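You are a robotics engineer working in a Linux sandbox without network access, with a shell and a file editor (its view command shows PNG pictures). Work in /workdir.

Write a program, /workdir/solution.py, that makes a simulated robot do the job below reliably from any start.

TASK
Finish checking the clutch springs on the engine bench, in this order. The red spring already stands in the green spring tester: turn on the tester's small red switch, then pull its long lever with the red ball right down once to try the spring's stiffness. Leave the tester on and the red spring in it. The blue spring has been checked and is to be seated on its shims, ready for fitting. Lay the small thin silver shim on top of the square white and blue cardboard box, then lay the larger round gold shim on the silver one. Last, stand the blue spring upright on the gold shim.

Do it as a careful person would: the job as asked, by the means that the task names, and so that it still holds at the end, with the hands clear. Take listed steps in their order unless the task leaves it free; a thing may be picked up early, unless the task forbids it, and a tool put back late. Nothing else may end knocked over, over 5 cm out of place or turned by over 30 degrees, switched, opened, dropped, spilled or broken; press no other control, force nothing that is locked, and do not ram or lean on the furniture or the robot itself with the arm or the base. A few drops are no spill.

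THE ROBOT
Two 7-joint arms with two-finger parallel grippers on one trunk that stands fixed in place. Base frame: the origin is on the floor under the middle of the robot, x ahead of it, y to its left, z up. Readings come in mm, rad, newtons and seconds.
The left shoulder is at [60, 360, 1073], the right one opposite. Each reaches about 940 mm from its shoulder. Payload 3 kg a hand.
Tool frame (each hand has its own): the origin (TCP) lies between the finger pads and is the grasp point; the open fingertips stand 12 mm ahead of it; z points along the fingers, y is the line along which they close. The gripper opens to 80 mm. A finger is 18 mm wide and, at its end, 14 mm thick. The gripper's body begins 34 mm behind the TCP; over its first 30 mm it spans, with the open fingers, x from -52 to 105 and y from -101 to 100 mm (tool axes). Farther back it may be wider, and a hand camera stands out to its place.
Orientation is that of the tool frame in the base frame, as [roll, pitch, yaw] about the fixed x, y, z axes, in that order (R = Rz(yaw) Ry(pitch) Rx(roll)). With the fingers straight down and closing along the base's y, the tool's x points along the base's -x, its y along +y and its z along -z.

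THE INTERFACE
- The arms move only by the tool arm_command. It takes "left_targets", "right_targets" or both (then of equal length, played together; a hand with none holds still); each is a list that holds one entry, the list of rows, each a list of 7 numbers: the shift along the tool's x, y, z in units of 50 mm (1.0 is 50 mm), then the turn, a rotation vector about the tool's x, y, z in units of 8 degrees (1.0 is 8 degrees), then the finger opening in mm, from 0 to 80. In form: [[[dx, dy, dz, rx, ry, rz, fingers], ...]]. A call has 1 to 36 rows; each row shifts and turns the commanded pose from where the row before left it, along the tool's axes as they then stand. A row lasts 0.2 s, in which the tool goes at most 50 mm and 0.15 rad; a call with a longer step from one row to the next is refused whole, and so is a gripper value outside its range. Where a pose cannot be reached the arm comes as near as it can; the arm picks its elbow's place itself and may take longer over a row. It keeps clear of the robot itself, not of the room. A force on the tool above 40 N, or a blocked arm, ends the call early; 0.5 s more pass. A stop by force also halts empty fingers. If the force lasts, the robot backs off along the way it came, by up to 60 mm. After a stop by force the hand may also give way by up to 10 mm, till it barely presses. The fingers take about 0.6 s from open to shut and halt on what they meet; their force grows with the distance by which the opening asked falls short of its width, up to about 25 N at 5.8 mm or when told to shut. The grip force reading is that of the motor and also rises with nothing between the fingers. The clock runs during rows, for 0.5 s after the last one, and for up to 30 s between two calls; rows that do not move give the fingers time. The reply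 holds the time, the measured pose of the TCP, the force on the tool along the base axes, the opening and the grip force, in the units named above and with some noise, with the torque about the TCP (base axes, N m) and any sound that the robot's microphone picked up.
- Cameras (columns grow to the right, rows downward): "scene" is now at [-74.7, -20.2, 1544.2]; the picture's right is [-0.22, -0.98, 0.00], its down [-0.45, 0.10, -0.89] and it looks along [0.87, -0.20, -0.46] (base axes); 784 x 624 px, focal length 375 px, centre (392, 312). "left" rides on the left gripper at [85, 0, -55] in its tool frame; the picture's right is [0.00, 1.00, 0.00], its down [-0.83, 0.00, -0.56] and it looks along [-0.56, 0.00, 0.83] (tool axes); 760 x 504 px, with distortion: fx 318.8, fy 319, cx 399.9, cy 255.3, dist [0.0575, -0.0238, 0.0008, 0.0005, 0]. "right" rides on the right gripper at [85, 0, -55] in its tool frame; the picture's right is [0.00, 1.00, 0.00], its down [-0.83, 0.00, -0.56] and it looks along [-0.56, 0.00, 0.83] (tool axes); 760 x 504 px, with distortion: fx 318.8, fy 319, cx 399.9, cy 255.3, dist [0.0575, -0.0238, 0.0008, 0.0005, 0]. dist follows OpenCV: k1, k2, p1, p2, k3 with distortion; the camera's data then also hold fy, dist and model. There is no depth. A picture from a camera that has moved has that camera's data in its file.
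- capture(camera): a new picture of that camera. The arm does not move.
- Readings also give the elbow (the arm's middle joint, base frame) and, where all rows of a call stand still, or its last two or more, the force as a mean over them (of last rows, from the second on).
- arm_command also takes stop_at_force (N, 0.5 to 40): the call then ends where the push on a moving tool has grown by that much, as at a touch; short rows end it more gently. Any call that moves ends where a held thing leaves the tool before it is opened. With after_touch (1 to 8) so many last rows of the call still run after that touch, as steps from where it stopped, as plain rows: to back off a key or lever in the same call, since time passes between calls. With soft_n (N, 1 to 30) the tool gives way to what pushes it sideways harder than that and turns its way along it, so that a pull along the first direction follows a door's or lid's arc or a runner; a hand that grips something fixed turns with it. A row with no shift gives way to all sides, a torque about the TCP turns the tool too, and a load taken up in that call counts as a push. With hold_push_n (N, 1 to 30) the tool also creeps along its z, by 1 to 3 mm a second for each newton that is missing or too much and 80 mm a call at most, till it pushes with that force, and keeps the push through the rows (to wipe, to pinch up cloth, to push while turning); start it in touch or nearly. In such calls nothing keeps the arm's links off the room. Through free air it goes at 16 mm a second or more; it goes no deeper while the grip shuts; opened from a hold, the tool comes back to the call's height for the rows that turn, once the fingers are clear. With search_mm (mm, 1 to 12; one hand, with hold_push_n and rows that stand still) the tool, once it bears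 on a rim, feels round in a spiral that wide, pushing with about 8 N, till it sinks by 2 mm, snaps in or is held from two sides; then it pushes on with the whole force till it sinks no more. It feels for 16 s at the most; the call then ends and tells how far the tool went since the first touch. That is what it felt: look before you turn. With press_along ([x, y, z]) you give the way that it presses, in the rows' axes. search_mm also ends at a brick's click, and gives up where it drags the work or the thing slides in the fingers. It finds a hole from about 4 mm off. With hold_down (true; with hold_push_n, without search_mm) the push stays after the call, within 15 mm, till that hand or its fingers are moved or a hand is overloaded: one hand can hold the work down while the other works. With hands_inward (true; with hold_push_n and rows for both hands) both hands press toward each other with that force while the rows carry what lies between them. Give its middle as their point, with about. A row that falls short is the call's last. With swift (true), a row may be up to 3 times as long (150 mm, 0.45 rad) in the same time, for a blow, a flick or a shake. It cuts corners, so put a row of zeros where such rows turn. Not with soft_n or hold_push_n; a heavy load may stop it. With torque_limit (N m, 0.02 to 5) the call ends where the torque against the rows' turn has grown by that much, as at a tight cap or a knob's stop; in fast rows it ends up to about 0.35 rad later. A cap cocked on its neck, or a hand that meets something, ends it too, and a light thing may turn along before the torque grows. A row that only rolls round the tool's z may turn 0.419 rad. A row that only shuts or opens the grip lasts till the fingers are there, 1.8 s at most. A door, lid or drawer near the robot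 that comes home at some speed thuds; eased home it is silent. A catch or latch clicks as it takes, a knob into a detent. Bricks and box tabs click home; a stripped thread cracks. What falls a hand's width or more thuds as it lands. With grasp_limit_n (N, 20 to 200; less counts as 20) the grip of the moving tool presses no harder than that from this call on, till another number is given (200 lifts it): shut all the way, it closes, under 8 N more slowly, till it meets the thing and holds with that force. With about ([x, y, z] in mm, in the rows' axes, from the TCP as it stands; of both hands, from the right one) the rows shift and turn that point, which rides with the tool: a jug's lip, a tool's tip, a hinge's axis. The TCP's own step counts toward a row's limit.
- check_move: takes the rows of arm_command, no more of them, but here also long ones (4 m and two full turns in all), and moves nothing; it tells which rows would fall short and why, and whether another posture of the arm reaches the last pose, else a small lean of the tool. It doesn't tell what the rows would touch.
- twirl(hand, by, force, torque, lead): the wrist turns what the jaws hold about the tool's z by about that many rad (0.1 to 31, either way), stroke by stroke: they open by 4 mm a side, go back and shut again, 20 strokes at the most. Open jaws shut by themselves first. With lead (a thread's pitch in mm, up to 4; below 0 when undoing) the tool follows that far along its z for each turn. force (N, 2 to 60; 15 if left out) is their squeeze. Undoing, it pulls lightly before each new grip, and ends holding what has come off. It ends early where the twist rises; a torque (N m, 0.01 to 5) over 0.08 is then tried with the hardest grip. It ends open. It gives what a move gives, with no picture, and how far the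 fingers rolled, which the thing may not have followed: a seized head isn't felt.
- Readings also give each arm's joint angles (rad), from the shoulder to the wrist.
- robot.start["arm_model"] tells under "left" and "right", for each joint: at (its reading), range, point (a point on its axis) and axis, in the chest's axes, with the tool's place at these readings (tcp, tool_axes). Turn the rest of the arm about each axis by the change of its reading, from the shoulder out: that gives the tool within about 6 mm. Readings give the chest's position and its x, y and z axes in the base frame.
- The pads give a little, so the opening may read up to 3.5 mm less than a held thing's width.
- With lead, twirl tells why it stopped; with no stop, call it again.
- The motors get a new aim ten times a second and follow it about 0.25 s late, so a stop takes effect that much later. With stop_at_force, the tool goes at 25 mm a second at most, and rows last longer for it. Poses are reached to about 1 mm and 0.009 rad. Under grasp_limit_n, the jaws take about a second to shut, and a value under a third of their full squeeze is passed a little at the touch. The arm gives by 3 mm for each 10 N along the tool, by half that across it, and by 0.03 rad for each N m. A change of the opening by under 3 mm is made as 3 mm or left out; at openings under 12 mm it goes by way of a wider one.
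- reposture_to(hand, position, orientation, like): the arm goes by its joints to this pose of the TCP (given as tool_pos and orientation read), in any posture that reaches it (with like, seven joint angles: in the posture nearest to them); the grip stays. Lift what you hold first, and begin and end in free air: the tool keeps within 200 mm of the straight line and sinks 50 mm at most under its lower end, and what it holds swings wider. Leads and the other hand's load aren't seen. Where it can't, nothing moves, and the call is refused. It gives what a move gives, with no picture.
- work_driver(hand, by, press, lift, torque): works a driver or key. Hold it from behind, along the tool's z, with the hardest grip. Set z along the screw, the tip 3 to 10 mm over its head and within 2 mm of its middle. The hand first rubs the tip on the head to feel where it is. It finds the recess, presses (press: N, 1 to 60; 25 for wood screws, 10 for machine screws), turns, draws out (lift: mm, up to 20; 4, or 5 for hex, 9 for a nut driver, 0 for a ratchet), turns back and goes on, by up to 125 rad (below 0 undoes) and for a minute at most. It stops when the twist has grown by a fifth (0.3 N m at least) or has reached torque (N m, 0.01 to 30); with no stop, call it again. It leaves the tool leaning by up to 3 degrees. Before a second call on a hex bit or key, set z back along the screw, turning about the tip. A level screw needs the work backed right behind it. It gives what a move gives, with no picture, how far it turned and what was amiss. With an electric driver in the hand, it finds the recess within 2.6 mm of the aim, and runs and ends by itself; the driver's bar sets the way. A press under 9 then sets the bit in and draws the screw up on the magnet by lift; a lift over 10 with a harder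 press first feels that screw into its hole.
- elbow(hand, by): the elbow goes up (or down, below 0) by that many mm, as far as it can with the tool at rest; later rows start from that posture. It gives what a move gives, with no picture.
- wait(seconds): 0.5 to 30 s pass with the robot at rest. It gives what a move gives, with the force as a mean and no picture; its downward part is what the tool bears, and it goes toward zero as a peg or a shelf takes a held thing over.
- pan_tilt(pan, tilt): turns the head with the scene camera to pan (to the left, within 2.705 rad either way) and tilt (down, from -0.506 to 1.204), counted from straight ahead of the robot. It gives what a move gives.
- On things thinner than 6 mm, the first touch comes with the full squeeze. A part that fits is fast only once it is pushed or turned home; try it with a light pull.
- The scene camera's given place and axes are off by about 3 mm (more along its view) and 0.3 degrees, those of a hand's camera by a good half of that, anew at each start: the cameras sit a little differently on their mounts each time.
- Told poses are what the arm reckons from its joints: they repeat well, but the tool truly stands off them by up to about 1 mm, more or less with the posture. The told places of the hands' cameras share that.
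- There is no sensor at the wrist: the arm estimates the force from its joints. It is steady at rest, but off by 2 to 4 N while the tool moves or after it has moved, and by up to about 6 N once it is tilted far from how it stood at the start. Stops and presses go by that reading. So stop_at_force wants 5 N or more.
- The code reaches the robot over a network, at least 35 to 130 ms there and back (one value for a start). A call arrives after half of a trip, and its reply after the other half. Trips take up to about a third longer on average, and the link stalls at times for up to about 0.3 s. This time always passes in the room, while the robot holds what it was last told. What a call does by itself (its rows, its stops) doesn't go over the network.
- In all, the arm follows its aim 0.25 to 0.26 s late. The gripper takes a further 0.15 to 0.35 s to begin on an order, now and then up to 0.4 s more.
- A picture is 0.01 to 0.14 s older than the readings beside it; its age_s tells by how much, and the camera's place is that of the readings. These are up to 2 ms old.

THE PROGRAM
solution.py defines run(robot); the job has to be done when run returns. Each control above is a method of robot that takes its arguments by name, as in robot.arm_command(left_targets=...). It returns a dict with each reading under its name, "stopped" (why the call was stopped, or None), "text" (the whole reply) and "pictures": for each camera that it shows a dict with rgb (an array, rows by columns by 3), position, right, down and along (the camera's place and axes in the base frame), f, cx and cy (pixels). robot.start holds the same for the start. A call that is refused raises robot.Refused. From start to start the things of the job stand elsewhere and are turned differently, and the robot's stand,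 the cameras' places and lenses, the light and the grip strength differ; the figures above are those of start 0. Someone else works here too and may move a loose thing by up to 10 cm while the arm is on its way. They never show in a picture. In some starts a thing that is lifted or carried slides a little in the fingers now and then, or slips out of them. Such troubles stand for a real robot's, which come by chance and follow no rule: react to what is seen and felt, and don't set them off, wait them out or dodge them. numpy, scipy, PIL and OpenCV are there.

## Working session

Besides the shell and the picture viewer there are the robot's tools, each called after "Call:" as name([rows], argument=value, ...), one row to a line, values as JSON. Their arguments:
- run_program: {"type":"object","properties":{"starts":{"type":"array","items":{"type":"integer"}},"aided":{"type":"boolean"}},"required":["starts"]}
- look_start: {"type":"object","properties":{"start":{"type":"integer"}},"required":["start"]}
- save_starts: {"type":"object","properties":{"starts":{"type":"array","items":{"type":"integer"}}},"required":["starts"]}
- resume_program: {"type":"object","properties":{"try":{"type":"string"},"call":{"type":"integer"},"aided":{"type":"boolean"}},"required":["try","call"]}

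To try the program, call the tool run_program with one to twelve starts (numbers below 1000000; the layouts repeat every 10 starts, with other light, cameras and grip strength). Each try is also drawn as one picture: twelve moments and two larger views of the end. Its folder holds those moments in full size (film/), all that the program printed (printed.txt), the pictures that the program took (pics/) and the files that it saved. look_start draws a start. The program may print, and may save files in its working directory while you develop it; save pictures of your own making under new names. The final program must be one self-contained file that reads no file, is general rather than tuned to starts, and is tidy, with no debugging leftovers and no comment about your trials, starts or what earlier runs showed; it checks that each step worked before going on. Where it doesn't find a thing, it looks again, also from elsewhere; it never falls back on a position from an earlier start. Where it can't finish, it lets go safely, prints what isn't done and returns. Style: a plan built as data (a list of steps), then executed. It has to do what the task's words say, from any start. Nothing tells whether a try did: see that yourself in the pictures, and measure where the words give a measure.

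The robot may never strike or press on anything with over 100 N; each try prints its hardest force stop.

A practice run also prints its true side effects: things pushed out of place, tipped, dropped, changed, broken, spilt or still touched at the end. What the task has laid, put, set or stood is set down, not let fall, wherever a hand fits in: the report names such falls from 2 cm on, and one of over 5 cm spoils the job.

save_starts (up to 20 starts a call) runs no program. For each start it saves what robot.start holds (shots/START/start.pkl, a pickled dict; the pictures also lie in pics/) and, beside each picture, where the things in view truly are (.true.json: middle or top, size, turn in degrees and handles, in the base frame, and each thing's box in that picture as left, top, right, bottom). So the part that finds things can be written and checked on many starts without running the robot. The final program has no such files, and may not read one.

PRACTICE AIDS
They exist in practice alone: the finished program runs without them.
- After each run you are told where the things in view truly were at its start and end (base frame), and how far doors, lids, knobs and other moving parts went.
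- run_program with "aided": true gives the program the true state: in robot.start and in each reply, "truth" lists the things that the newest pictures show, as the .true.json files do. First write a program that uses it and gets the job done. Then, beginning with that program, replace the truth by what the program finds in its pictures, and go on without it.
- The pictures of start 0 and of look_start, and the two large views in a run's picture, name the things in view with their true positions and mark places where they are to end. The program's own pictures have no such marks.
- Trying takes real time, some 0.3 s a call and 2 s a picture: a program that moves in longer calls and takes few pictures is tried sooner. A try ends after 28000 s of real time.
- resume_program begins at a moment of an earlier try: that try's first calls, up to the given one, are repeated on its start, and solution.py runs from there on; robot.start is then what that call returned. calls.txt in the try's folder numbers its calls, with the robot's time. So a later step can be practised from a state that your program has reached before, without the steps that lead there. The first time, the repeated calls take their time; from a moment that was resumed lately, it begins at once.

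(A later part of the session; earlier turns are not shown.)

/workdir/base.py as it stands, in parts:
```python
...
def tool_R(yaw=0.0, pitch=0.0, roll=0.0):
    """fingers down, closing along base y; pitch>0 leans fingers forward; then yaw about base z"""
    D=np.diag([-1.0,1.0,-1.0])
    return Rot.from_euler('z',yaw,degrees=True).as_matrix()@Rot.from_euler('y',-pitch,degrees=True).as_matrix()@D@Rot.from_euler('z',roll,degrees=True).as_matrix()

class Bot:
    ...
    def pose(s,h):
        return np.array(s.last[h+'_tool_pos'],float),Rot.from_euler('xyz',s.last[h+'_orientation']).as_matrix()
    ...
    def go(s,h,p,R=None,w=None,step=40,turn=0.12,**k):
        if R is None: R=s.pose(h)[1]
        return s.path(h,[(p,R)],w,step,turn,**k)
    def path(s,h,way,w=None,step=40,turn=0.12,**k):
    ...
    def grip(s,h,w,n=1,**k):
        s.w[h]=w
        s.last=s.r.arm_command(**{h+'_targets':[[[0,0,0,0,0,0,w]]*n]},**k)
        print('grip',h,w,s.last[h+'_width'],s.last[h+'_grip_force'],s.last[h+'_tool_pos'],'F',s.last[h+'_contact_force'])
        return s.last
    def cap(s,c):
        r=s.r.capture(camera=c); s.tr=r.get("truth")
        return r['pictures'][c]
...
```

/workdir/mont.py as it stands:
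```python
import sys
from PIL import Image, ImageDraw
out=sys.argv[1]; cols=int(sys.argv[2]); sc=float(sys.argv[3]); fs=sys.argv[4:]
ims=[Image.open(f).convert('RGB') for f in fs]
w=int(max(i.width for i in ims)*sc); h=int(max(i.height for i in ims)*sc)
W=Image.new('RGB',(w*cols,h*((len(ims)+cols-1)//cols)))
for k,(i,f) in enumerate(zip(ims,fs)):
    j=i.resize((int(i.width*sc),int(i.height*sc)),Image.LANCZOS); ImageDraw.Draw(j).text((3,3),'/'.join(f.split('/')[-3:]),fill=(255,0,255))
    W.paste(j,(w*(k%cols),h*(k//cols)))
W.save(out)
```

View /workdir/v/a.png

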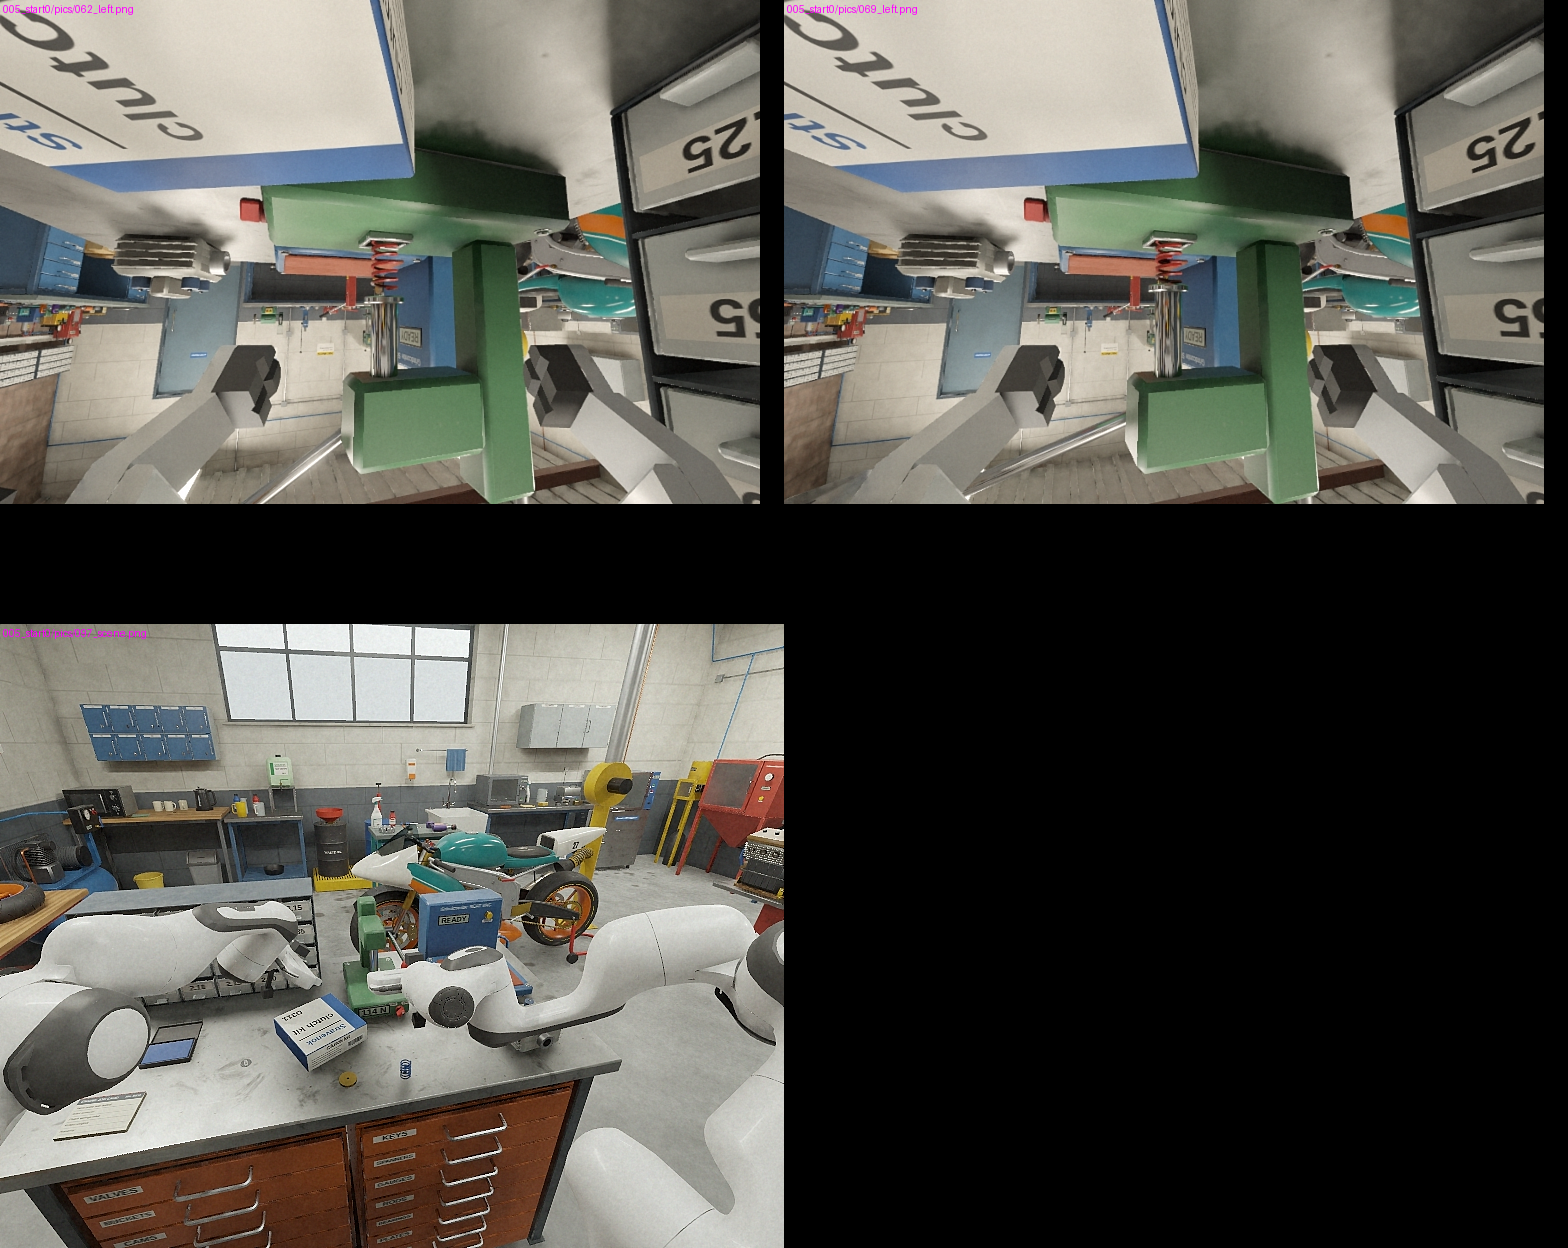

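```bash
cd /workdir; cat > ex4.py <<'E'
def run(robot):
    b=Bot(robot); h='right'; b.w[h]=60
    def st(name,c='scene'):
        b.cap(c)
        print('    ',[(t['name'],t.get('now')) for t in b.tr if 'now' in t and 'drawer' not in t['name']], b.last['right_elbow'], b.last['right_joint angles'])
        snd=[l for l in b.last['text'].split('\n') if not l.startswith(('left_','right_','t:','chest','head','right joints'))]
        if snd: print('    TEXT',snd)
    def RR(a): return tool_R(0,48+a*40/73,-90)
    ball=np.array([793,-215,1293.]); piv=np.array([850,-215,1080.])
    def at(a): return piv+Rot.from_euler('y',-a,degrees=True).apply(ball-piv)
    R=RR(0)
    b.go(h,ball-100*R[:,2],R); st('lever','right')
    b.go(h,ball,R,step=20); st('lever','right')
    b.grip(h,37,3); st('lever','right')
    a0=0
    for a in (20,45,60,66,70,72,73,74,75,76,77):
        b.path(h,[(at(x),RR(x)) for x in np.linspace(a0,a,3 if a>60 else 7)[1:]]);  st('lever','right' if a in (20,45,72) else 'scene'); a0=a
        if b.last['stopped'] or np.linalg.norm(b.last['right_contact_force'])>35: break
    b.cap('right')
    b.path(h,[(at(x),RR(x)) for x in np.linspace(a0,0,20)[1:]]); st('lever','right')
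    b.grip(h,60,3)
    b.go(h,ball-100*R[:,2],R); st('lever','right')
E
cat base.py ex4.py > solution.py
```

```text
(no output)
```

Call:
resume_program(try="004_start0", call=42, aided=true)

```text
start 0: the program ran to its end; ended at 56 s after 22 calls; force stops 1, the hardest at 40 N; side effects: none; picture: runs/006_start0/film.png
truly, at the start (base frame, mm): spring tester switch middle [718.0, -220.0, 902.0], turned to 0.0 degrees (shut 0.0, open 90.0); spring tester lever middle [822.0, -215.0, 1183.0], turned to -0.0 degrees (shut 0.0, open 80.0); 2.00 mm valve shim middle [636.0, 173.0, 881.0], turned -163.0 degrees; clutch kit box middle [691.0, -5.0, 905.0], turned 118.0 degrees; ride height shim middle [533.0, -55.0, 883.0], turned 40.0 degrees; clutch spring middle [513.0, -182.0, 892.0], turned -101.0 degrees
truly, at the end (base frame, mm): spring tester switch middle [718.0, -220.0, 902.0], turned to 90.0 degrees (shut 0.0, open 90.0); spring tester lever middle [822.0, -215.0, 1183.0], turned to -0.0 degrees (shut 0.0, open 80.0); 2.00 mm valve shim middle [636.0, 173.0, 881.0], turned -163.0 degrees; clutch kit box middle [691.0, -5.0, 905.0], turned 118.0 degrees; ride height shim middle [533.0, -55.0, 883.0], turned 40.0 degrees; clutch spring middle [513.0, -182.0, 892.0], turned -101.0 degrees; spring tester ram middle [830.0, -170.0, 1069.0], slid to -0.0 (shut 0.0, open 55.0); upper coils middle [830.0, -170.0, 967.0], slid to -0.0 (shut 0.0, open 14.0); clutch spring middle [830.0, -170.0, 942.0], turned 90.0 degrees; 3.15 drawer middle [992.0, 34.0, 1127.0], slid to 0.0 (shut 0.0, open 115.0)
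truly, parts that move: spring tester switch turns from 0 (shut) to 90 (open) degrees: 0 at the start, 0 to 90 on the way, 90 at the end; spring tester lever turns from 0 (shut) to 80 (open) degrees: -0 at the start, -0 to 63.8 on the way, -0 at the end; upper coils slides from 0 (shut) to 14 (open) mm: -0 at the start, -0 to 8 on the way, -0 at the end; spring tester ram slides from 0 (shut) to 55 (open) mm: -0 at the start, -0 to 43.9 on the way, -0 at the end; keys drawer slides from 0 (shut) to 377 (open) mm: 0 at the start, 0 to 0 on the way, 0 at the end; spanners drawer slides from 0 (shut) to 377 (open) mm: 0 at the start, 0 to 0 on the way, 0 at the end; 2.55 drawer slides from 0 (shut) to 115 (open) mm: -0 at the start, -0 to -0 on the way, -0 at the end; 2.25 drawer slides from 0 (shut) to 115 (open) mm: -0 at the start, -0 to -0 on the way, -0 at the end
3, -0.719]
go right [ 659.1 -215.  1190.3] -> [ 655.8 -214.5 1193.3] rot err 0.67 F [-6.7, 1.8, 10.7] w 38.9 stop None t 42.3
     [('spring tester switch', 90.0), ('spring tester lever', 43.5), ('spring tester ram', 29.9), ('upper coils', -0.0), ('upper coils', -0.0)] [98.8, -354.1, 1397.2] [0.239, -0.134, -0.047, 2.145, -2.222, 0.237, 0.714]
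go right [ 637.  -215.  1137.1] -> [ 636.5 -215.3 1139.1] rot err 0.47 F [-7.8, 2.1, 17.8] w 40.1 stop None t 44.1
     [('spring tester switch', 90.0), ('spring tester lever', 58.3), ('spring tester ram', 40.1), ('upper coils', -0.0), ('upper coils', 4.4)] [94.9, -351.9, 1398.0] [0.304, -0.147, -0.038, 2.314, -2.576, 0.499, 1.094]
go right [ 632.2 -215.  1114.6] -> [ 630.8 -215.  1117.4] rot err 0.39 F [-11.7, 1.2, 21.9] w 41.5 stop None t 45.7
     [('spring tester switch', 90.0), ('spring tester lever', 63.8), ('spring tester ram', 43.9), ('upper coils', -0.0), ('upper coils', 8.0)] [99.2, -348.8, 1397.0] [0.319, -0.131, -0.028, 2.388, -2.641, 0.646, 1.189]
go right [ 630.4 -215.  1099.3] -> [ 631.3 -215.1 1116.9] rot err 0.14 F [11.5, 5.5, 18.2] w 45.8 stop stopped in row 2 (right hand): the force on the tool passed its limit at 40 N (the readings are from after the stop); the commanded pose is now the measured one t 46.9
     [('spring tester switch', 90.0), ('spring tester lever', 62.3), ('spring tester ram', 42.8), ('upper coils', -0.0), ('upper coils', 7.0)] [99.2, -348.8, 1397.0] [0.323, -0.131, -0.024, 2.403, -2.663, 0.695, 1.211]
    TEXT ['stops so far: 1, the hardest at 40 N', 'stopped in row 2 (right hand): the force on the tool passed its limit at 40 N (the readings are from after the stop); the commanded pose is now the measured one']
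go right [ 793. -215. 1293.] -> [ 793.  -214.5 1287.4] rot err 0.25 F [1.9, 1.3, 6.9] w 38.2 stop None t 51.4
     [('spring tester switch', 90.0), ('spring tester lever', 0.7), ('spring tester ram', 0.4), ('upper coils', -0.0)] [201.0, -330.1, 1365.9] [0.215, 0.201, -0.005, 1.583, -0.29, 0.552, -1.183]
    TEXT ['stops so far: 1, the hardest at 40 N']
grip right 60 60.5 0.1 [793.6, -214.9, 1287.8] F [0.4, 1.0, -0.5]
go right [ 718.7 -215.  1359.9] -> [ 720.9 -214.1 1355.7] rot err 0.68 F [0.1, 1.3, 0.2] w 60.5 stop None t 55.6
     [('spring tester switch', 90.0), ('spring tester lever', -0.0), ('spring tester ram', -0.0), ('upper coils', -0.0)] [135.0, -340.9, 1390.0] [0.23, -0.016, 0.012, 1.682, -0.291, 0.684, -1.171]
    TEXT ['stops so far: 1, the hardest at 40 N']
```

```bash
cd /workdir; head -12 runs/006_start0/printed.txt | cut -c1-250; P=runs/006_start0/pics; ls $P | tr '\n' ' ';  python3 mont.py v/a.png 3 0.66 $(ls $P/*.png | sed -n '1,9p')
```

```text
go right [ 718.7 -215.  1359.9] -> [ 719.1 -215.9 1360. ] rot err 0.3 F [-0.5, 1.0, 0.2] w 60.2 stop None t 35.0
     [('spring tester switch', 90.0), ('spring tester lever', -0.0), ('spring tester ram', -0.0), ('upper coils', -0.0)] [133.1, -342.1, 1391.0] [0.264, -0.024, -0.023, 1.682, -0.286, 0.684, -1.183]
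go right [ 793. -215. 1293.] -> [ 793.6 -215.  1292.6] rot err 0.2 F [-0.5, 0.3, -0.3] w 60.2 stop None t 36.8
     [('spring tester switch', 90.0), ('spring tester lever', -0.0), ('spring tester ram', -0.0), ('upper coils', -0.0)] [200.0, -328.1, 1366.0] [0.241, 0.201, -0.035, 1.573, -0.286, 0.559, -1.182]
grip right 37 37.2 0.0 [793.4, -215.0, 1292.5] F [-0.6, 0.2, -0.2]
     [('spring tester switch', 90.0), ('spring tester lever', -0.0), ('spring tester ram', -0.0), ('upper coils', -0.0)] [200.0, -328.1, 1366.0] [0.241, 0.201, -0.035, 1.573, -0.288, 0.559, -1.182]
go right [ 723.6 -215.  1260.7] -> [ 723.4 -214.6 1263.7] rot err 0.45 F [3.2, 1.5, 4.5] w 38.2 stop None t 40.4
     [('spring tester switch', 90.0), ('spring tester lever', 18.6), ('spring tester ram', 12.8), ('upper coils', -0.0), ('upper coils', -0.0)] [135.2, -347.0, 1391.0] [0.262, -0.019, -0.089, 1.983, -0.768, 0.213, -0.719]
go right [ 659.1 -215.  1190.3] -> [ 655.8 -214.5 1193.3] rot err 0.67 F [-6.7, 1.8, 10.7] w 38.9 stop None t 42.3
     [('spring tester switch', 90.0), ('spring tester lever', 43.5), ('spring tester ram', 29.9), ('upper coils', -0.0), ('upper coils', -0.0)] [98.8, -354.1, 1397.2] [0.239, -0.134, -0.047, 2.145, -2.222, 0.237, 0.714]
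go right [ 637.  -215.  1137.1] -> [ 636.5 -215.3 1139.1] rot err 0.47 F [-7.8, 2.1, 17.8] w 40.1 stop None t 44.1
     [('spring tester switch', 90.0), ('spring tester lever', 58.3), ('spring tester ram', 40.1), ('upper coils', -0.0), ('upper coils', 4.4)] [94.9, -351.9, 1398.0] [0.304, -0.147, -0.038, 2.314, -2.576, 0.499, 1.094]
051_right.json 051_right.png 053_right.json 053_right.png 055_right.json 055_right.png 058_right.json 058_right.png 060_right.json 060_right.png 062_scene.json 062_scene.png 064_scene.json 064_scene.png 066_scene.json 066_scene.png 067_right.json 067_right.png 069_right.json 069_right.png 073_right.json 073_right.png 
```

View /workdir/v/a.png

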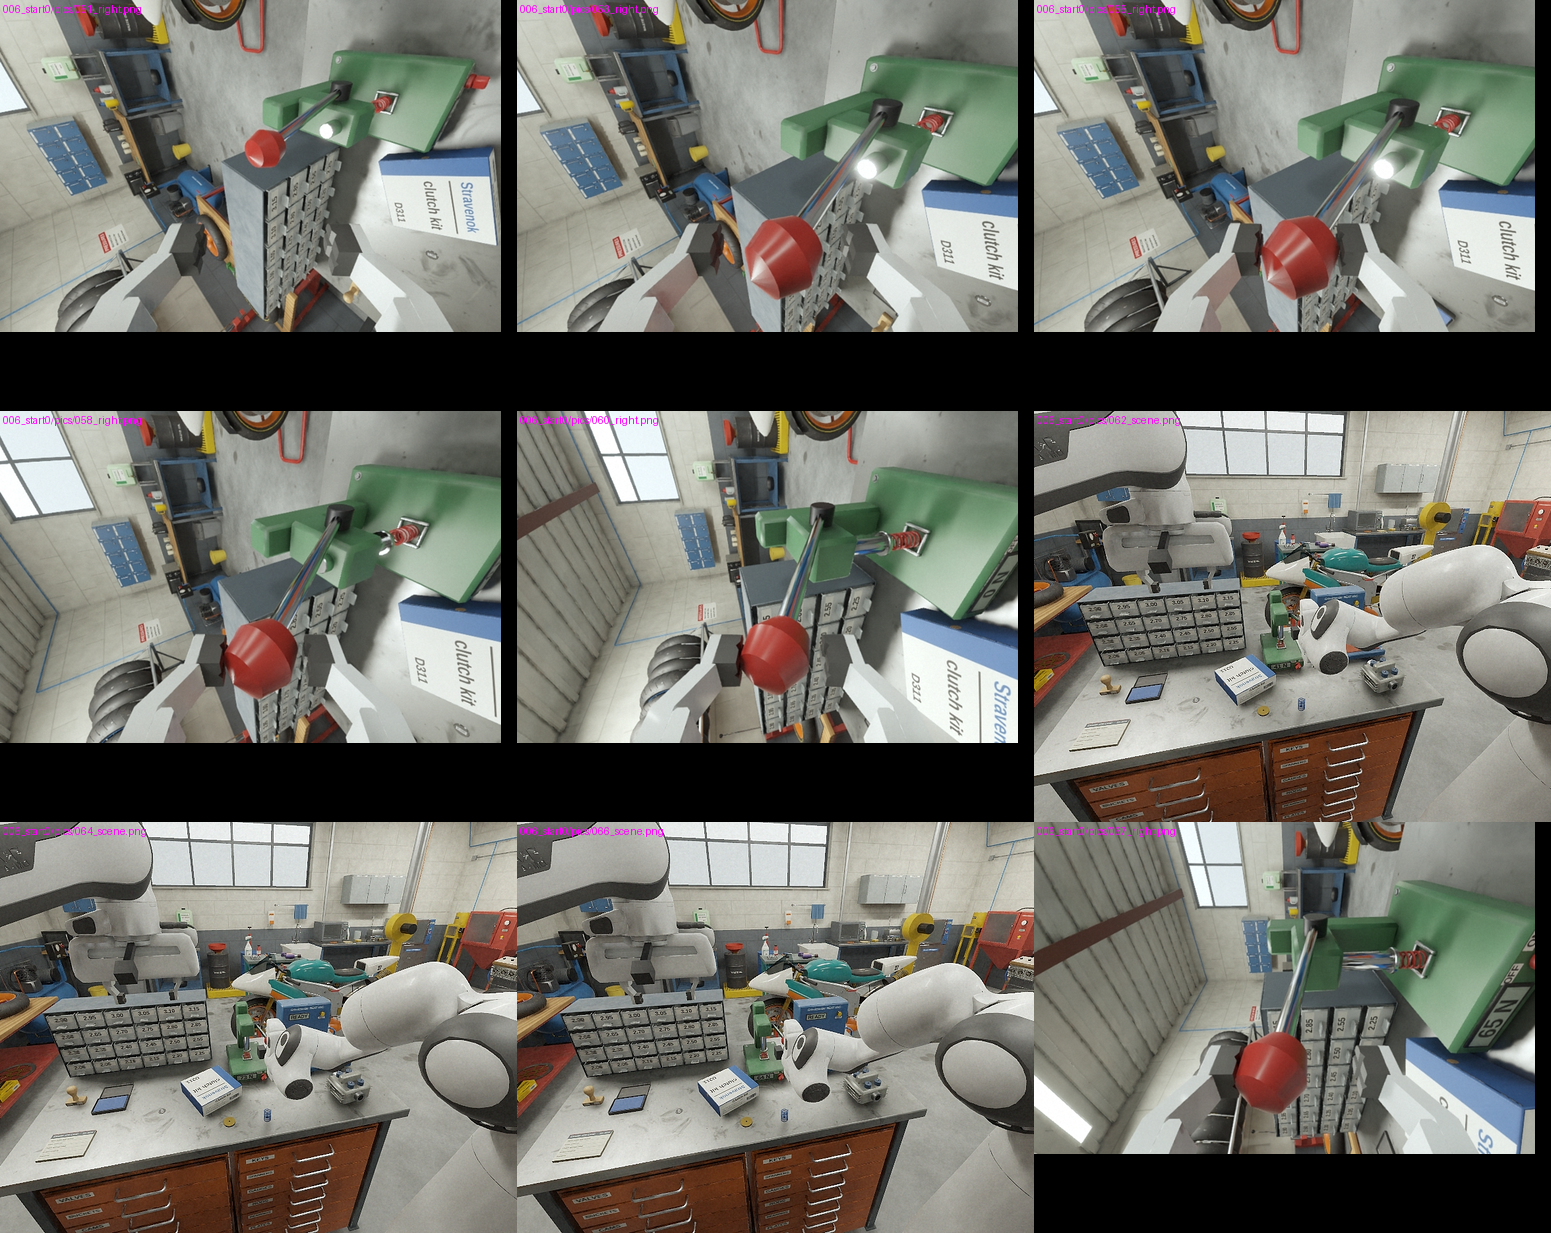

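```bash
cd /workdir; cat > ex4.py <<'E'
def run(robot):
    b=Bot(robot); h='right'; b.w[h]=60
    def st(name,c='scene'):
        print('    ',[(t['name'][-5:],t.get('now')) for t in b.last['truth'] if 'now' in t and 'drawer' not in t['name']], b.last['right_joint angles'])
        snd=[l for l in b.last['text'].split('\n') if not l.startswith(('left_','right_','t:','chest','head','right joints'))]
        if snd: print('    TEXT',snd)
    def RR(a): return tool_R(0,max(48,a+12),-90)
    ball=np.array([793,-215,1293.]); piv=np.array([850,-215,1080.])
    def at(a): return piv+Rot.from_euler('y',-a,degrees=True).apply(ball-piv)
    R=RR(0)
    b.go(h,ball-100*R[:,2],R); b.cap('right')
    b.go(h,ball,R,step=20)
    b.grip(h,37,3)
    b.path(h,[(at(x),RR(x)) for x in np.linspace(0,52,27)[1:]]); st('')
    a=52
    for i in range(30):
        da=2 if a<68 else 1
        p,R=b.pose(h); F=np.array(b.last['right_contact_force'])
        n=(piv-p)/np.linalg.norm(piv-p)
        rot=Rot.from_euler('y',-da,degrees=True)
        q=piv+rot.apply(p-piv)+n*(F@n)*0.2
        a+=da
        b.go(h,q,RR(a),step=1.2); st('')
        if b.last['stopped'] or np.linalg.norm(b.last['right_contact_force'])>35: break
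    b.cap('right'); print([(t['name'][-5:],t.get('now')) for t in b.tr if 'now' in t and 'drawer' not in t['name']])
    b.path(h,[(at(x),RR(x)) for x in np.linspace(a,0,30)[1:]]); st('lever','right')
    b.grip(h,60,3)
    b.go(h,ball-100*RR(0)[:,2],RR(0)); st('lever','right')
E
cat base.py ex4.py > solution.py
```

```text
(no output)
```

Call:
resume_program(try="004_start0", call=42, aided=true)

```text
start 0: the program ran to its end; ended at 83 s after 28 calls; force stops 1, the hardest at 41 N; side effects: none; picture: runs/007_start0/film.png
truly, at the start (base frame, mm): spring tester switch middle [718.0, -220.0, 902.0], turned to 0.0 degrees (shut 0.0, open 90.0); spring tester lever middle [822.0, -215.0, 1183.0], turned to -0.0 degrees (shut 0.0, open 80.0); 2.00 mm valve shim middle [636.0, 173.0, 881.0], turned -163.0 degrees; clutch kit box middle [691.0, -5.0, 905.0], turned 118.0 degrees; ride height shim middle [533.0, -55.0, 883.0], turned 40.0 degrees; clutch spring middle [513.0, -182.0, 892.0], turned -101.0 degrees
truly, at the end (base frame, mm): spring tester switch middle [718.0, -220.0, 902.0], turned to 90.0 degrees (shut 0.0, open 90.0); spring tester lever middle [822.0, -215.0, 1183.0], turned to -0.0 degrees (shut 0.0, open 80.0); 2.00 mm valve shim middle [636.0, 173.0, 881.0], turned -163.0 degrees; clutch kit box middle [691.0, -5.0, 905.0], turned 118.0 degrees; ride height shim middle [533.0, -55.0, 883.0], turned 40.0 degrees; clutch spring middle [513.0, -182.0, 892.0], turned -101.0 degrees; spring tester ram middle [830.0, -170.0, 1069.0], slid to -0.0 (shut 0.0, open 55.0); upper coils middle [830.0, -170.0, 967.0], slid to -0.0 (shut 0.0, open 14.0); clutch spring middle [830.0, -170.0, 942.0], turned 90.0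 degrees; 3.15 drawer middle [992.0, 34.0, 1127.0], slid to 0.0 (shut 0.0, open 115.0)
truly, parts that move: spring tester switch turns from 0 (shut) to 90 (open) degrees: 0 at the start, 0 to 90 on the way, 90 at the end; spring tester lever turns from 0 (shut) to 80 (open) degrees: -0 at the start, -0 to 73.1 on the way, -0 at the end; upper coils slides from 0 (shut) to 14 (open) mm: -0 at the start, -0 to 14 on the way, -0 at the end; spring tester ram slides from 0 (shut) to 55 (open) mm: -0 at the start, -0 to 50.3 on the way, -0 at the end; keys drawer slides from 0 (shut) to 377 (open) mm: 0 at the start, 0 to 0 on the way, 0 at the end; 3.15 drawer slides from 0 (shut) to 115 (open) mm: 0 at the start, 0 to 0 on the way, 0 at the end; 2.85 drawer slides from 0 (shut) to 115 (open) mm: -0 at the start, -0 to -0 on the way, -0 at the end; 3.10 drawer slides from 0 (shut) to 115 (open) mm: -0 at the start, -0 to -0 on the way, -0 at the end
 t 69.1
     [('witch', 90.0), ('lever', 69.4), ('coils', -0.0), ('r ram', 47.7), ('coils', 11.6)] [0.154, -0.099, 0.152, 2.423, -2.679, 0.733, 1.255]
go right [ 630.1 -214.2 1092. ] -> [ 629.7 -214.2 1092.3] rot err 0.3 F [2.1, 2.3, 27.4] w 42.5 stop None t 70.5
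     [('witch', 90.0), ('lever', 70.3), ('coils', -0.0), ('r ram', 48.3), ('coils', 12.2)] [0.155, -0.091, 0.155, 2.435, -2.69, 0.773, 1.267]
go right [ 629.6 -214.2 1088.4] -> [ 629.7 -214.  1088.9] rot err 0.24 F [2.8, 3.0, 28.3] w 42.7 stop None t 71.9
     [('witch', 90.0), ('lever', 71.1), ('coils', -0.0), ('r ram', 48.9), ('coils', 12.8)] [0.159, -0.082, 0.157, 2.443, -2.698, 0.805, 1.279]
go right [ 629.9 -214.  1085. ] -> [ 629.5 -214.1 1085.5] rot err 0.22 F [1.0, 1.1, 28.7] w 42.7 stop None t 73.2
     [('witch', 90.0), ('lever', 72.0), ('coils', -0.0), ('r ram', 49.5), ('coils', 13.3)] [0.159, -0.073, 0.159, 2.452, -2.707, 0.838, 1.285]
go right [ 629.5 -214.1 1081.6] -> [ 629.2 -214.3 1082. ] rot err 0.38 F [0.8, 1.2, 30.6] w 43.0 stop None t 74.6
     [('witch', 90.0), ('lever', 72.8), ('coils', -0.0), ('r ram', 50.1), ('coils', 13.9)] [0.161, -0.065, 0.161, 2.459, -2.712, 0.864, 1.292]
go right [ 629.3 -214.3 1078.1] -> [ 629.8 -214.  1080.8] rot err 0.42 F [1.8, 2.4, 35.0] w 43.7 stop None t 76.5
     [('witch', 90.0), ('lever', 73.1), ('coils', -0.0), ('r ram', 50.3), ('coils', 14.0)] [0.164, -0.054, 0.162, 2.47, -2.723, 0.909, 1.312]
[('witch', 90.0), ('lever', 73.1), ('coils', -0.0), ('r ram', 50.2), ('coils', 14.0)]
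go right [ 793. -215. 1293.] -> [ 631.9 -214.1 1089.9] rot err 42.91 F [1.7, 0.7, 23.4] w 59.5 stop stopped in row 2 (right hand): the force on the tool passed its limit at 41 N (the readings are from after the stop); the commanded pose is now the measured one t 77.5
     [('witch', 90.0), ('lever', 68.7), ('coils', -0.0), ('r ram', 47.2), ('coils', 11.1)] [0.161, -0.072, 0.161, 2.456, -2.714, 0.874, 1.295]
    TEXT ['stops so far: 1, the hardest at 41 N', 'stopped in row 2 (right hand): the force on the tool passed its limit at 41 N (the readings are from after the stop); the commanded pose is now the measured one']
grip right 60 63.8 10.0 [633.6, -214.1, 1099.6] F [1.4, 3.5, 21.0]
go right [ 718.7 -215.  1359.9] -> [ 721.7 -214.2 1337.1] rot err 1.41 F [0.0, 0.9, 0.2] w 60.0 stop None t 82.8
     [('witch', 90.0), ('lever', -0.0), ('r ram', -0.0), ('coils', -0.0)] [0.36, -0.016, -0.117, 1.719, -0.297, 0.66, -1.171]
    TEXT ['stops so far: 1, the hardest at 41 N']
```

```bash
cd /workdir; cat runs/007_start0/printed.txt | cut -c1-230
```

```text
go right [ 718.7 -215.  1359.9] -> [ 719.1 -215.9 1360. ] rot err 0.3 F [-0.5, 1.0, 0.2] w 60.2 stop None t 35.0
go right [ 793. -215. 1293.] -> [ 793.6 -215.  1292.6] rot err 0.2 F [-0.5, 0.3, -0.3] w 60.2 stop None t 36.8
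grip right 37 37.2 0.0 [793.3, -215.0, 1292.6] F [-0.6, 0.3, -0.3]
go right [ 647.1 -215.  1166.2] -> [ 646.7 -214.3 1168.6] rot err 0.23 F [0.0, 2.4, 7.0] w 38.2 stop None t 44.5
     [('witch', 90.0), ('lever', 50.6), ('r ram', 34.8), ('coils', -0.0), ('coils', -0.0)] [0.003, -0.127, 0.14, 2.19, -1.855, 0.124, 0.368]
go right [ 643.2 -214.3 1161.7] -> [ 643.6 -214.2 1161.7] rot err 0.24 F [3.5, 1.0, 7.9] w 38.6 stop None t 46.5
     [('witch', 90.0), ('lever', 52.5), ('r ram', 36.1), ('coils', 0.9), ('coils', -0.0)] [0.023, -0.129, 0.14, 2.194, -2.016, 0.159, 0.534]
go right [ 640.9 -214.2 1154.4] -> [ 641.8 -214.3 1155.8] rot err 0.02 F [3.2, 1.7, 9.6] w 38.9 stop None t 48.5
     [('witch', 90.0), ('lever', 54.1), ('r ram', 37.2), ('coils', 1.8), ('coils', -0.0)] [0.045, -0.129, 0.133, 2.199, -2.166, 0.192, 0.686]
go right [ 639.2 -214.3 1148.5] -> [ 639.3 -214.3 1148.4] rot err 0.16 F [5.4, 1.5, 9.4] w 39.1 stop None t 50.4
     [('witch', 90.0), ('lever', 55.9), ('r ram', 38.5), ('coils', -0.0), ('coils', 3.0)] [0.072, -0.131, 0.129, 2.218, -2.292, 0.243, 0.82]
go right [ 637.5 -214.3 1140.9] -> [ 637.9 -214.2 1143. ] rot err 0.15 F [5.5, 1.9, 10.9] w 39.6 stop None t 52.4
     [('witch', 90.0), ('lever', 57.4), ('r ram', 39.5), ('coils', -0.0), ('coils', 3.9)] [0.087, -0.133, 0.127, 2.236, -2.375, 0.286, 0.909]
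go right [ 636.2 -214.2 1135.4] -> [ 636.2 -214.4 1136.4] rot err 0.6 F [5.7, 3.0, 13.2] w 39.8 stop None t 54.4
     [('witch', 90.0), ('lever', 59.1), ('r ram', 40.6), ('coils', -0.0), ('coils', 4.9)] [0.106, -0.136, 0.129, 2.265, -2.464, 0.354, 1.002]
go right [ 634.8 -214.4 1128.8] -> [ 634.5 -214.2 1130.1] rot err 0.21 F [2.8, 1.7, 16.5] w 40.3 stop None t 56.9
     [('witch', 90.0), ('lever', 60.8), ('r ram', 41.8), ('coils', -0.0), ('coils', 6.0)] [0.115, -0.134, 0.133, 2.288, -2.496, 0.401, 1.04]
go right [ 632.7 -214.2 1122.6] -> [ 633.4 -214.3 1123.2] rot err 0.34 F [5.0, 1.5, 17.3] w 40.8 stop None t 58.9
     [('witch', 90.0), ('lever', 62.5), ('r ram', 43.0), ('coils', -0.0), ('coils', 7.1)] [0.129, -0.133, 0.134, 2.32, -2.559, 0.468, 1.115]
go right [ 632.3 -214.3 1115.6] -> [ 632.1 -214.2 1116.8] rot err 0.24 F [3.7, 1.9, 18.4] w 41.0 stop None t 60.9
     [('witch', 90.0), ('lever', 64.1), ('r ram', 44.1), ('coils', -0.0), ('coils', 8.2)] [0.136, -0.129, 0.136, 2.344, -2.599, 0.522, 1.155]
go right [ 631.6 -214.2 1113. ] -> [ 631.7 -214.2 1113.2] rot err 0.41 F [4.1, 3.6, 19.9] w 41.3 stop None t 62.2
     [('witch', 90.0), ('lever', 65.0), ('r ram', 44.7), ('coils', -0.0), ('coils', 8.7)] [0.14, -0.126, 0.141, 2.36, -2.616, 0.565, 1.171]
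go right [ 631.4 -214.2 1109.4] -> [ 631.  -214.1 1109.8] rot err 0.36 F [2.7, 3.5, 21.3] w 41.5 stop None t 63.6
     [('witch', 90.0), ('lever', 65.9), ('r ram', 45.3), ('coils', -0.0), ('coils', 9.3)] [0.141, -0.122, 0.141, 2.368, -2.623, 0.583, 1.19]
go right [ 630.5 -214.1 1106. ] -> [ 631.1 -214.2 1106.7] rot err 0.63 F [3.6, 3.5, 23.1] w 41.5 stop None t 65.0
     [('witch', 90.0), ('lever', 66.6), ('r ram', 45.8), ('coils', -0.0), ('coils', 9.8)] [0.147, -0.117, 0.145, 2.388, -2.648, 0.639, 1.215]
go right [ 630.8 -214.2 1102.9] -> [ 630.4 -214.1 1103.8] rot err 0.26 F [2.7, 3.2, 24.1] w 41.8 stop None t 66.4
     [('witch', 90.0), ('lever', 67.5), ('r ram', 46.4), ('coils', -0.0), ('coils', 10.4)] [0.148, -0.113, 0.147, 2.393, -2.651, 0.649, 1.22]
go right [ 630.  -214.1 1100. ] -> [ 630.1 -214.3 1099.4] rot err 0.25 F [2.4, 2.6, 25.3] w 42.0 stop None t 67.8
     [('witch', 90.0), ('lever', 68.5), ('coils', -0.0), ('r ram', 47.1), ('coils', 11.0)] [0.15, -0.106, 0.15, 2.409, -2.665, 0.689, 1.236]
go right [ 629.8 -214.3 1095.6] -> [ 629.8 -214.2 1095.9] rot err 0.15 F [4.8, 2.9, 25.5] w 42.2 stop None t 69.1
     [('witch', 90.0), ('lever', 69.4), ('coils', -0.0), ('r ram', 47.7), ('coils', 11.6)] [0.154, -0.099, 0.152, 2.423, -2.679, 0.733, 1.255]
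go right [ 630.1 -214.2 1092. ] -> [ 629.7 -214.2 1092.3] rot err 0.3 F [2.1, 2.3, 27.4] w 42.5 stop None t 70.5
     [('witch', 90.0), ('lever', 70.3), ('coils', -0.0), ('r ram', 48.3), ('coils', 12.2)] [0.155, -0.091, 0.155, 2.435, -2.69, 0.773, 1.267]
go right [ 629.6 -214.2 1088.4] -> [ 629.7 -214.  1088.9] rot err 0.24 F [2.8, 3.0, 28.3] w 42.7 stop None t 71.9
     [('witch', 90.0), ('lever', 71.1), ('coils', -0.0), ('r ram', 48.9), ('coils', 12.8)] [0.159, -0.082, 0.157, 2.443, -2.698, 0.805, 1.279]
go right [ 629.9 -214.  1085. ] -> [ 629.5 -214.1 1085.5] rot err 0.22 F [1.0, 1.1, 28.7] w 42.7 stop None t 73.2
     [('witch', 90.0), ('lever', 72.0), ('coils', -0.0), ('r ram', 49.5), ('coils', 13.3)] [0.159, -0.073, 0.159, 2.452, -2.707, 0.838, 1.285]
go right [ 629.5 -214.1 1081.6] -> [ 629.2 -214.3 1082. ] rot err 0.38 F [0.8, 1.2, 30.6] w 43.0 stop None t 74.6
     [('witch', 90.0), ('lever', 72.8), ('coils', -0.0), ('r ram', 50.1), ('coils', 13.9)] [0.161, -0.065, 0.161, 2.459, -2.712, 0.864, 1.292]
go right [ 629.3 -214.3 1078.1] -> [ 629.8 -214.  1080.8] rot err 0.42 F [1.8, 2.4, 35.0] w 43.7 stop None t 76.5
     [('witch', 90.0), ('lever', 73.1), ('coils', -0.0), ('r ram', 50.3), ('coils', 14.0)] [0.164, -0.054, 0.162, 2.47, -2.723, 0.909, 1.312]
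[('witch', 90.0), ('lever', 73.1), ('coils', -0.0), ('r ram', 50.2), ('coils', 14.0)]
go right [ 793. -215. 1293.] -> [ 631.9 -214.1 1089.9] rot err 42.91 F [1.7, 0.7, 23.4] w 59.5 stop stopped in row 2 (right hand): the force on the tool passed its limit at 41 N (the readings are from after the stop); the commande
     [('witch', 90.0), ('lever', 68.7), ('coils', -0.0), ('r ram', 47.2), ('coils', 11.1)] [0.161, -0.072, 0.161, 2.456, -2.714, 0.874, 1.295]
    TEXT ['stops so far: 1, the hardest at 41 N', 'stopped in row 2 (right hand): the force on the tool passed its limit at 41 N (the readings are from after the stop); the commanded pose is now the measured one']
grip right 60 63.8 10.0 [633.6, -214.1, 1099.6] F [1.4, 3.5, 21.0]
go right [ 718.7 -215.  1359.9] -> [ 721.7 -214.2 1337.1] rot err 1.41 F [0.0, 0.9, 0.2] w 60.0 stop None t 82.8
     [('witch', 90.0), ('lever', -0.0), ('r ram', -0.0), ('coils', -0.0)] [0.36, -0.016, -0.117, 1.719, -0.297, 0.66, -1.171]
    TEXT ['stops so far: 1, the hardest at 41 N']
```

```bash
cd /workdir; cat > ex5.py <<'E'
def run(robot):
    b=Bot(robot); h='left'
    def st(c='left'):
        b.cap(c)
        print('    ',[(t['name'][-12:],t['centre'],t.get('tilt')) for t in b.tr if any(k in t['name'] for k in('shim','clutch','coils'))])
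        snd=[l for l in b.last['text'].split('\n') if not l.startswith(('left_','right_','t:','chest','head','right joints','left joints'))]
        if snd: print('    TEXT',snd)
        return {t['name']:np.array(t['centre']) for t in b.tr if t['centre'][0]<800}
    R=tool_R(0,0)
    b.go('right',[350,-420,1350],R)
    box=np.array([691,-5,930.])
    for name,p,w,zg,zp,yaw in (('2.00 mm valve shim',[636,173],38,None,930,30),('ride height shim',[533,-55],54,None,932,0),('clutch spring',[513,-182],50,903,938,-30)):
        R=tool_R(yaw,0)
        b.go(h,[*p,1020],R,w=w); T=st(); p=T[name][:2]
        b.go(h,[*p,955],R); T=st(); p=T[name][:2]
        if zg is None:
            b.go(h,[*p,897],R,step=15)
            b.go(h,[*p,886],R,step=1,stop_at_force=5)
        else: b.go(h,[*p,zg],R,step=15)
        z0=b.pose(h)[0][2]
        st()
        b.grip(h,0,1); st()
        b.go(h,[*p,z0+30],R,step=10); st()
        b.go(h,[*p,z0+90],R,step=20)
        b.go(h,[*box[:2],z0+90],R,step=25); st()
        b.go(h,[*box[:2],z0+zp-880+4],R,step=10); st()
        b.go(h,[*box[:2],z0+zp-880-6],R,step=0.7,stop_at_force=5); st()
        b.grip(h,w,2); st()
        b.go(h,[*box[:2],1020],R,step=15); st()
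    st('scene')
E
cat base.py ex5.py > solution.py
```

```text
(no output)
```

Call:
run_program(starts=[0], aided=true)

```text
start 0: the program ran to its end; ended at 63 s after 67 calls; force stops 0; side effects: none; picture: runs/008_start0/film.png
truly, at the start (base frame, mm): spring tester switch middle [718.0, -220.0, 902.0], turned to 0.0 degrees (shut 0.0, open 90.0); spring tester lever middle [822.0, -215.0, 1183.0], turned to -0.0 degrees (shut 0.0, open 80.0); 2.00 mm valve shim middle [636.0, 173.0, 881.0], turned -163.0 degrees; clutch kit box middle [691.0, -5.0, 905.0], turned 118.0 degrees; ride height shim middle [533.0, -55.0, 883.0], turned 40.0 degrees; clutch spring middle [513.0, -182.0, 892.0], turned -101.0 degrees
truly, at the end (base frame, mm): spring tester switch middle [718.0, -220.0, 902.0], turned to 0.0 degrees (shut 0.0, open 90.0); spring tester lever middle [822.0, -215.0, 1183.0], turned to -0.0 degrees (shut 0.0, open 80.0); clutch kit box middle [691.0, -5.0, 905.0], turned 118.0 degrees; ride height shim middle [692.0, -5.0, 935.0], turned 38.0 degrees; clutch spring middle [692.0, -5.0, 950.0], turned -121.0 degrees; upper coils middle [692.0, -5.0, 975.0], slid to -0.0 (shut 0.0, open 14.0); spring tester ram middle [830.0, -170.0, 1069.0], slid to -0.0 (shut 0.0, open 55.0); upper coils middle [830.0, -170.0, 967.0], slid to -0.0 (shut 0.0, open 14.0); clutch spring middle [830.0, -170.0, 942.0], turned 90.0 degrees; 2.55 drawer middle [992.0, 34.0, 981.0], slid to -0.0 (shut 0.0, open 115.0); 2.25 drawer middle [992.0, 34.0, 908.0], slid to -0.0 (shut 0.0, open 115.0); 2.80 drawer middle [992.0, 132.0, 1054.0], slid to 0.0 (shut 0.0, open 115.0); 2.50 drawer middle [992.0, 132.0, 981.0], slid to 0.0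 (shut 0.0, open 115.0); 3.10 drawer middle [992.0, 132.0, 1127.0], slid to -0.0 (shut 0.0, open 115.0); 2.20 drawer middle [992.0, 132.0, 908.0], slid to 0.0 (shut 0.0, open 115.0); exhaust valve middle [530.0, 46.0, 719.0], turned -93.0 degrees
truly, parts that move: spring tester switch turns from 0 (shut) to 90 (open) degrees: 0 at the start, 0 to 0 on the way, 0 at the end; spring tester lever turns from 0 (shut) to 80 (open) degrees: -0 at the start, -0 to -0 on the way, -0 at the end; valves drawer slides from 0 (shut) to 377 (open) mm: 0 at the start, 0 to 0 on the way, 0 at the end; 2.80 drawer slides from 0 (shut) to 115 (open) mm: 0 at the start, 0 to 0 on the way, 0 at the end; 2.50 drawer slides from 0 (shut) to 115 (open) mm: 0 at the start, 0 to 0 on the way, 0 at the end; 2.75 drawer slides from 0 (shut) to 115 (open) mm: 0 at the start, 0 to 0 on the way, 0 at the end; 2.45 drawer slides from 0 (shut) to 115 (open) mm: -0 at the start, -0 to -0 on the way, -0 at the end; 3.10 drawer slides from 0 (shut) to 115 (open) mm: -0 at the start, -0 to -0 on the way, -0 at the end
 [692.0, -5.0, 935.0], 0), ('lutch spring', [692.0, -6.0, 982.0], 0), ('upper coils', [692.0, -6.0, 1007.0], None), ('upper coils', [830.0, -170.0, 967.0], None), ('lutch spring', [830.0, -170.0, 942.0], 0)]
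go left [691.   -5.  965.1] -> [690.9  -4.6 965.2] rot err 0.39 F [-0.1, 0.7, 0.4] w 30.7 stop None t 56.7
     [('m valve shim', [691.0, -5.0, 931.0], 0), ('utch kit box', [691.0, -5.0, 905.0], 0), (' height shim', [692.0, -5.0, 935.0], 0), ('lutch spring', [691.0, -4.0, 955.0], 0), ('upper coils', [691.0, -4.0, 980.0], None), ('upper coils', [830.0, -170.0, 967.0], None), ('lutch spring', [830.0, -170.0, 942.0], 0)]
go left [691.   -5.  955.1] -> [691.5  -5.  960.2] rot err 0.43 F [-0.5, 1.0, 2.4] w 24.7 stop stopped in row 14 (left hand): the force on the tool changed by as much as was asked; the commanded pose now lies on the row's line, as far along as the tool got t 60.1
     [('m valve shim', [692.0, -5.0, 931.0], 0), ('utch kit box', [691.0, -5.0, 905.0], 0), (' height shim', [692.0, -5.0, 935.0], 0), ('lutch spring', [692.0, -5.0, 950.0], 0), ('upper coils', [692.0, -5.0, 975.0], None), ('upper coils', [830.0, -170.0, 967.0], None), ('lutch spring', [830.0, -170.0, 942.0], 0)]
    TEXT ["stopped in row 14 (left hand): the force on the tool changed by as much as was asked; the commanded pose now lies on the row's line, as far along as the tool got"]
grip left 50 49.7 0.1 [691.5, -5.0, 960.2] F [-0.5, 0.9, 1.6]
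     [('m valve shim', [692.0, -5.0, 931.0], 0), ('utch kit box', [691.0, -5.0, 905.0], 0), (' height shim', [692.0, -5.0, 935.0], 0), ('lutch spring', [692.0, -5.0, 950.0], 0), ('upper coils', [692.0, -5.0, 975.0], None), ('upper coils', [830.0, -170.0, 967.0], None), ('lutch spring', [830.0, -170.0, 942.0], 0)]
go left [ 691.   -5. 1020.] -> [ 690.6   -4.2 1019.9] rot err 0.38 F [0.4, 0.8, 1.2] w 49.7 stop None t 63.0
     [('m valve shim', [692.0, -5.0, 931.0], 0), ('utch kit box', [691.0, -5.0, 905.0], 0), (' height shim', [692.0, -5.0, 935.0], 0), ('lutch spring', [692.0, -5.0, 950.0], 0), ('upper coils', [692.0, -5.0, 975.0], None), ('upper coils', [830.0, -170.0, 967.0], None), ('lutch spring', [830.0, -170.0, 942.0], 0)]
     [('m valve shim', [692.0, -5.0, 931.0], 0), ('utch kit box', [691.0, -5.0, 905.0], 0), (' height shim', [692.0, -5.0, 935.0], 0), ('lutch spring', [692.0, -5.0, 950.0], 0), ('upper coils', [692.0, -5.0, 975.0], None), ('upper coils', [830.0, -170.0, 967.0], None), ('lutch spring', [830.0, -170.0, 942.0], 0)]
```

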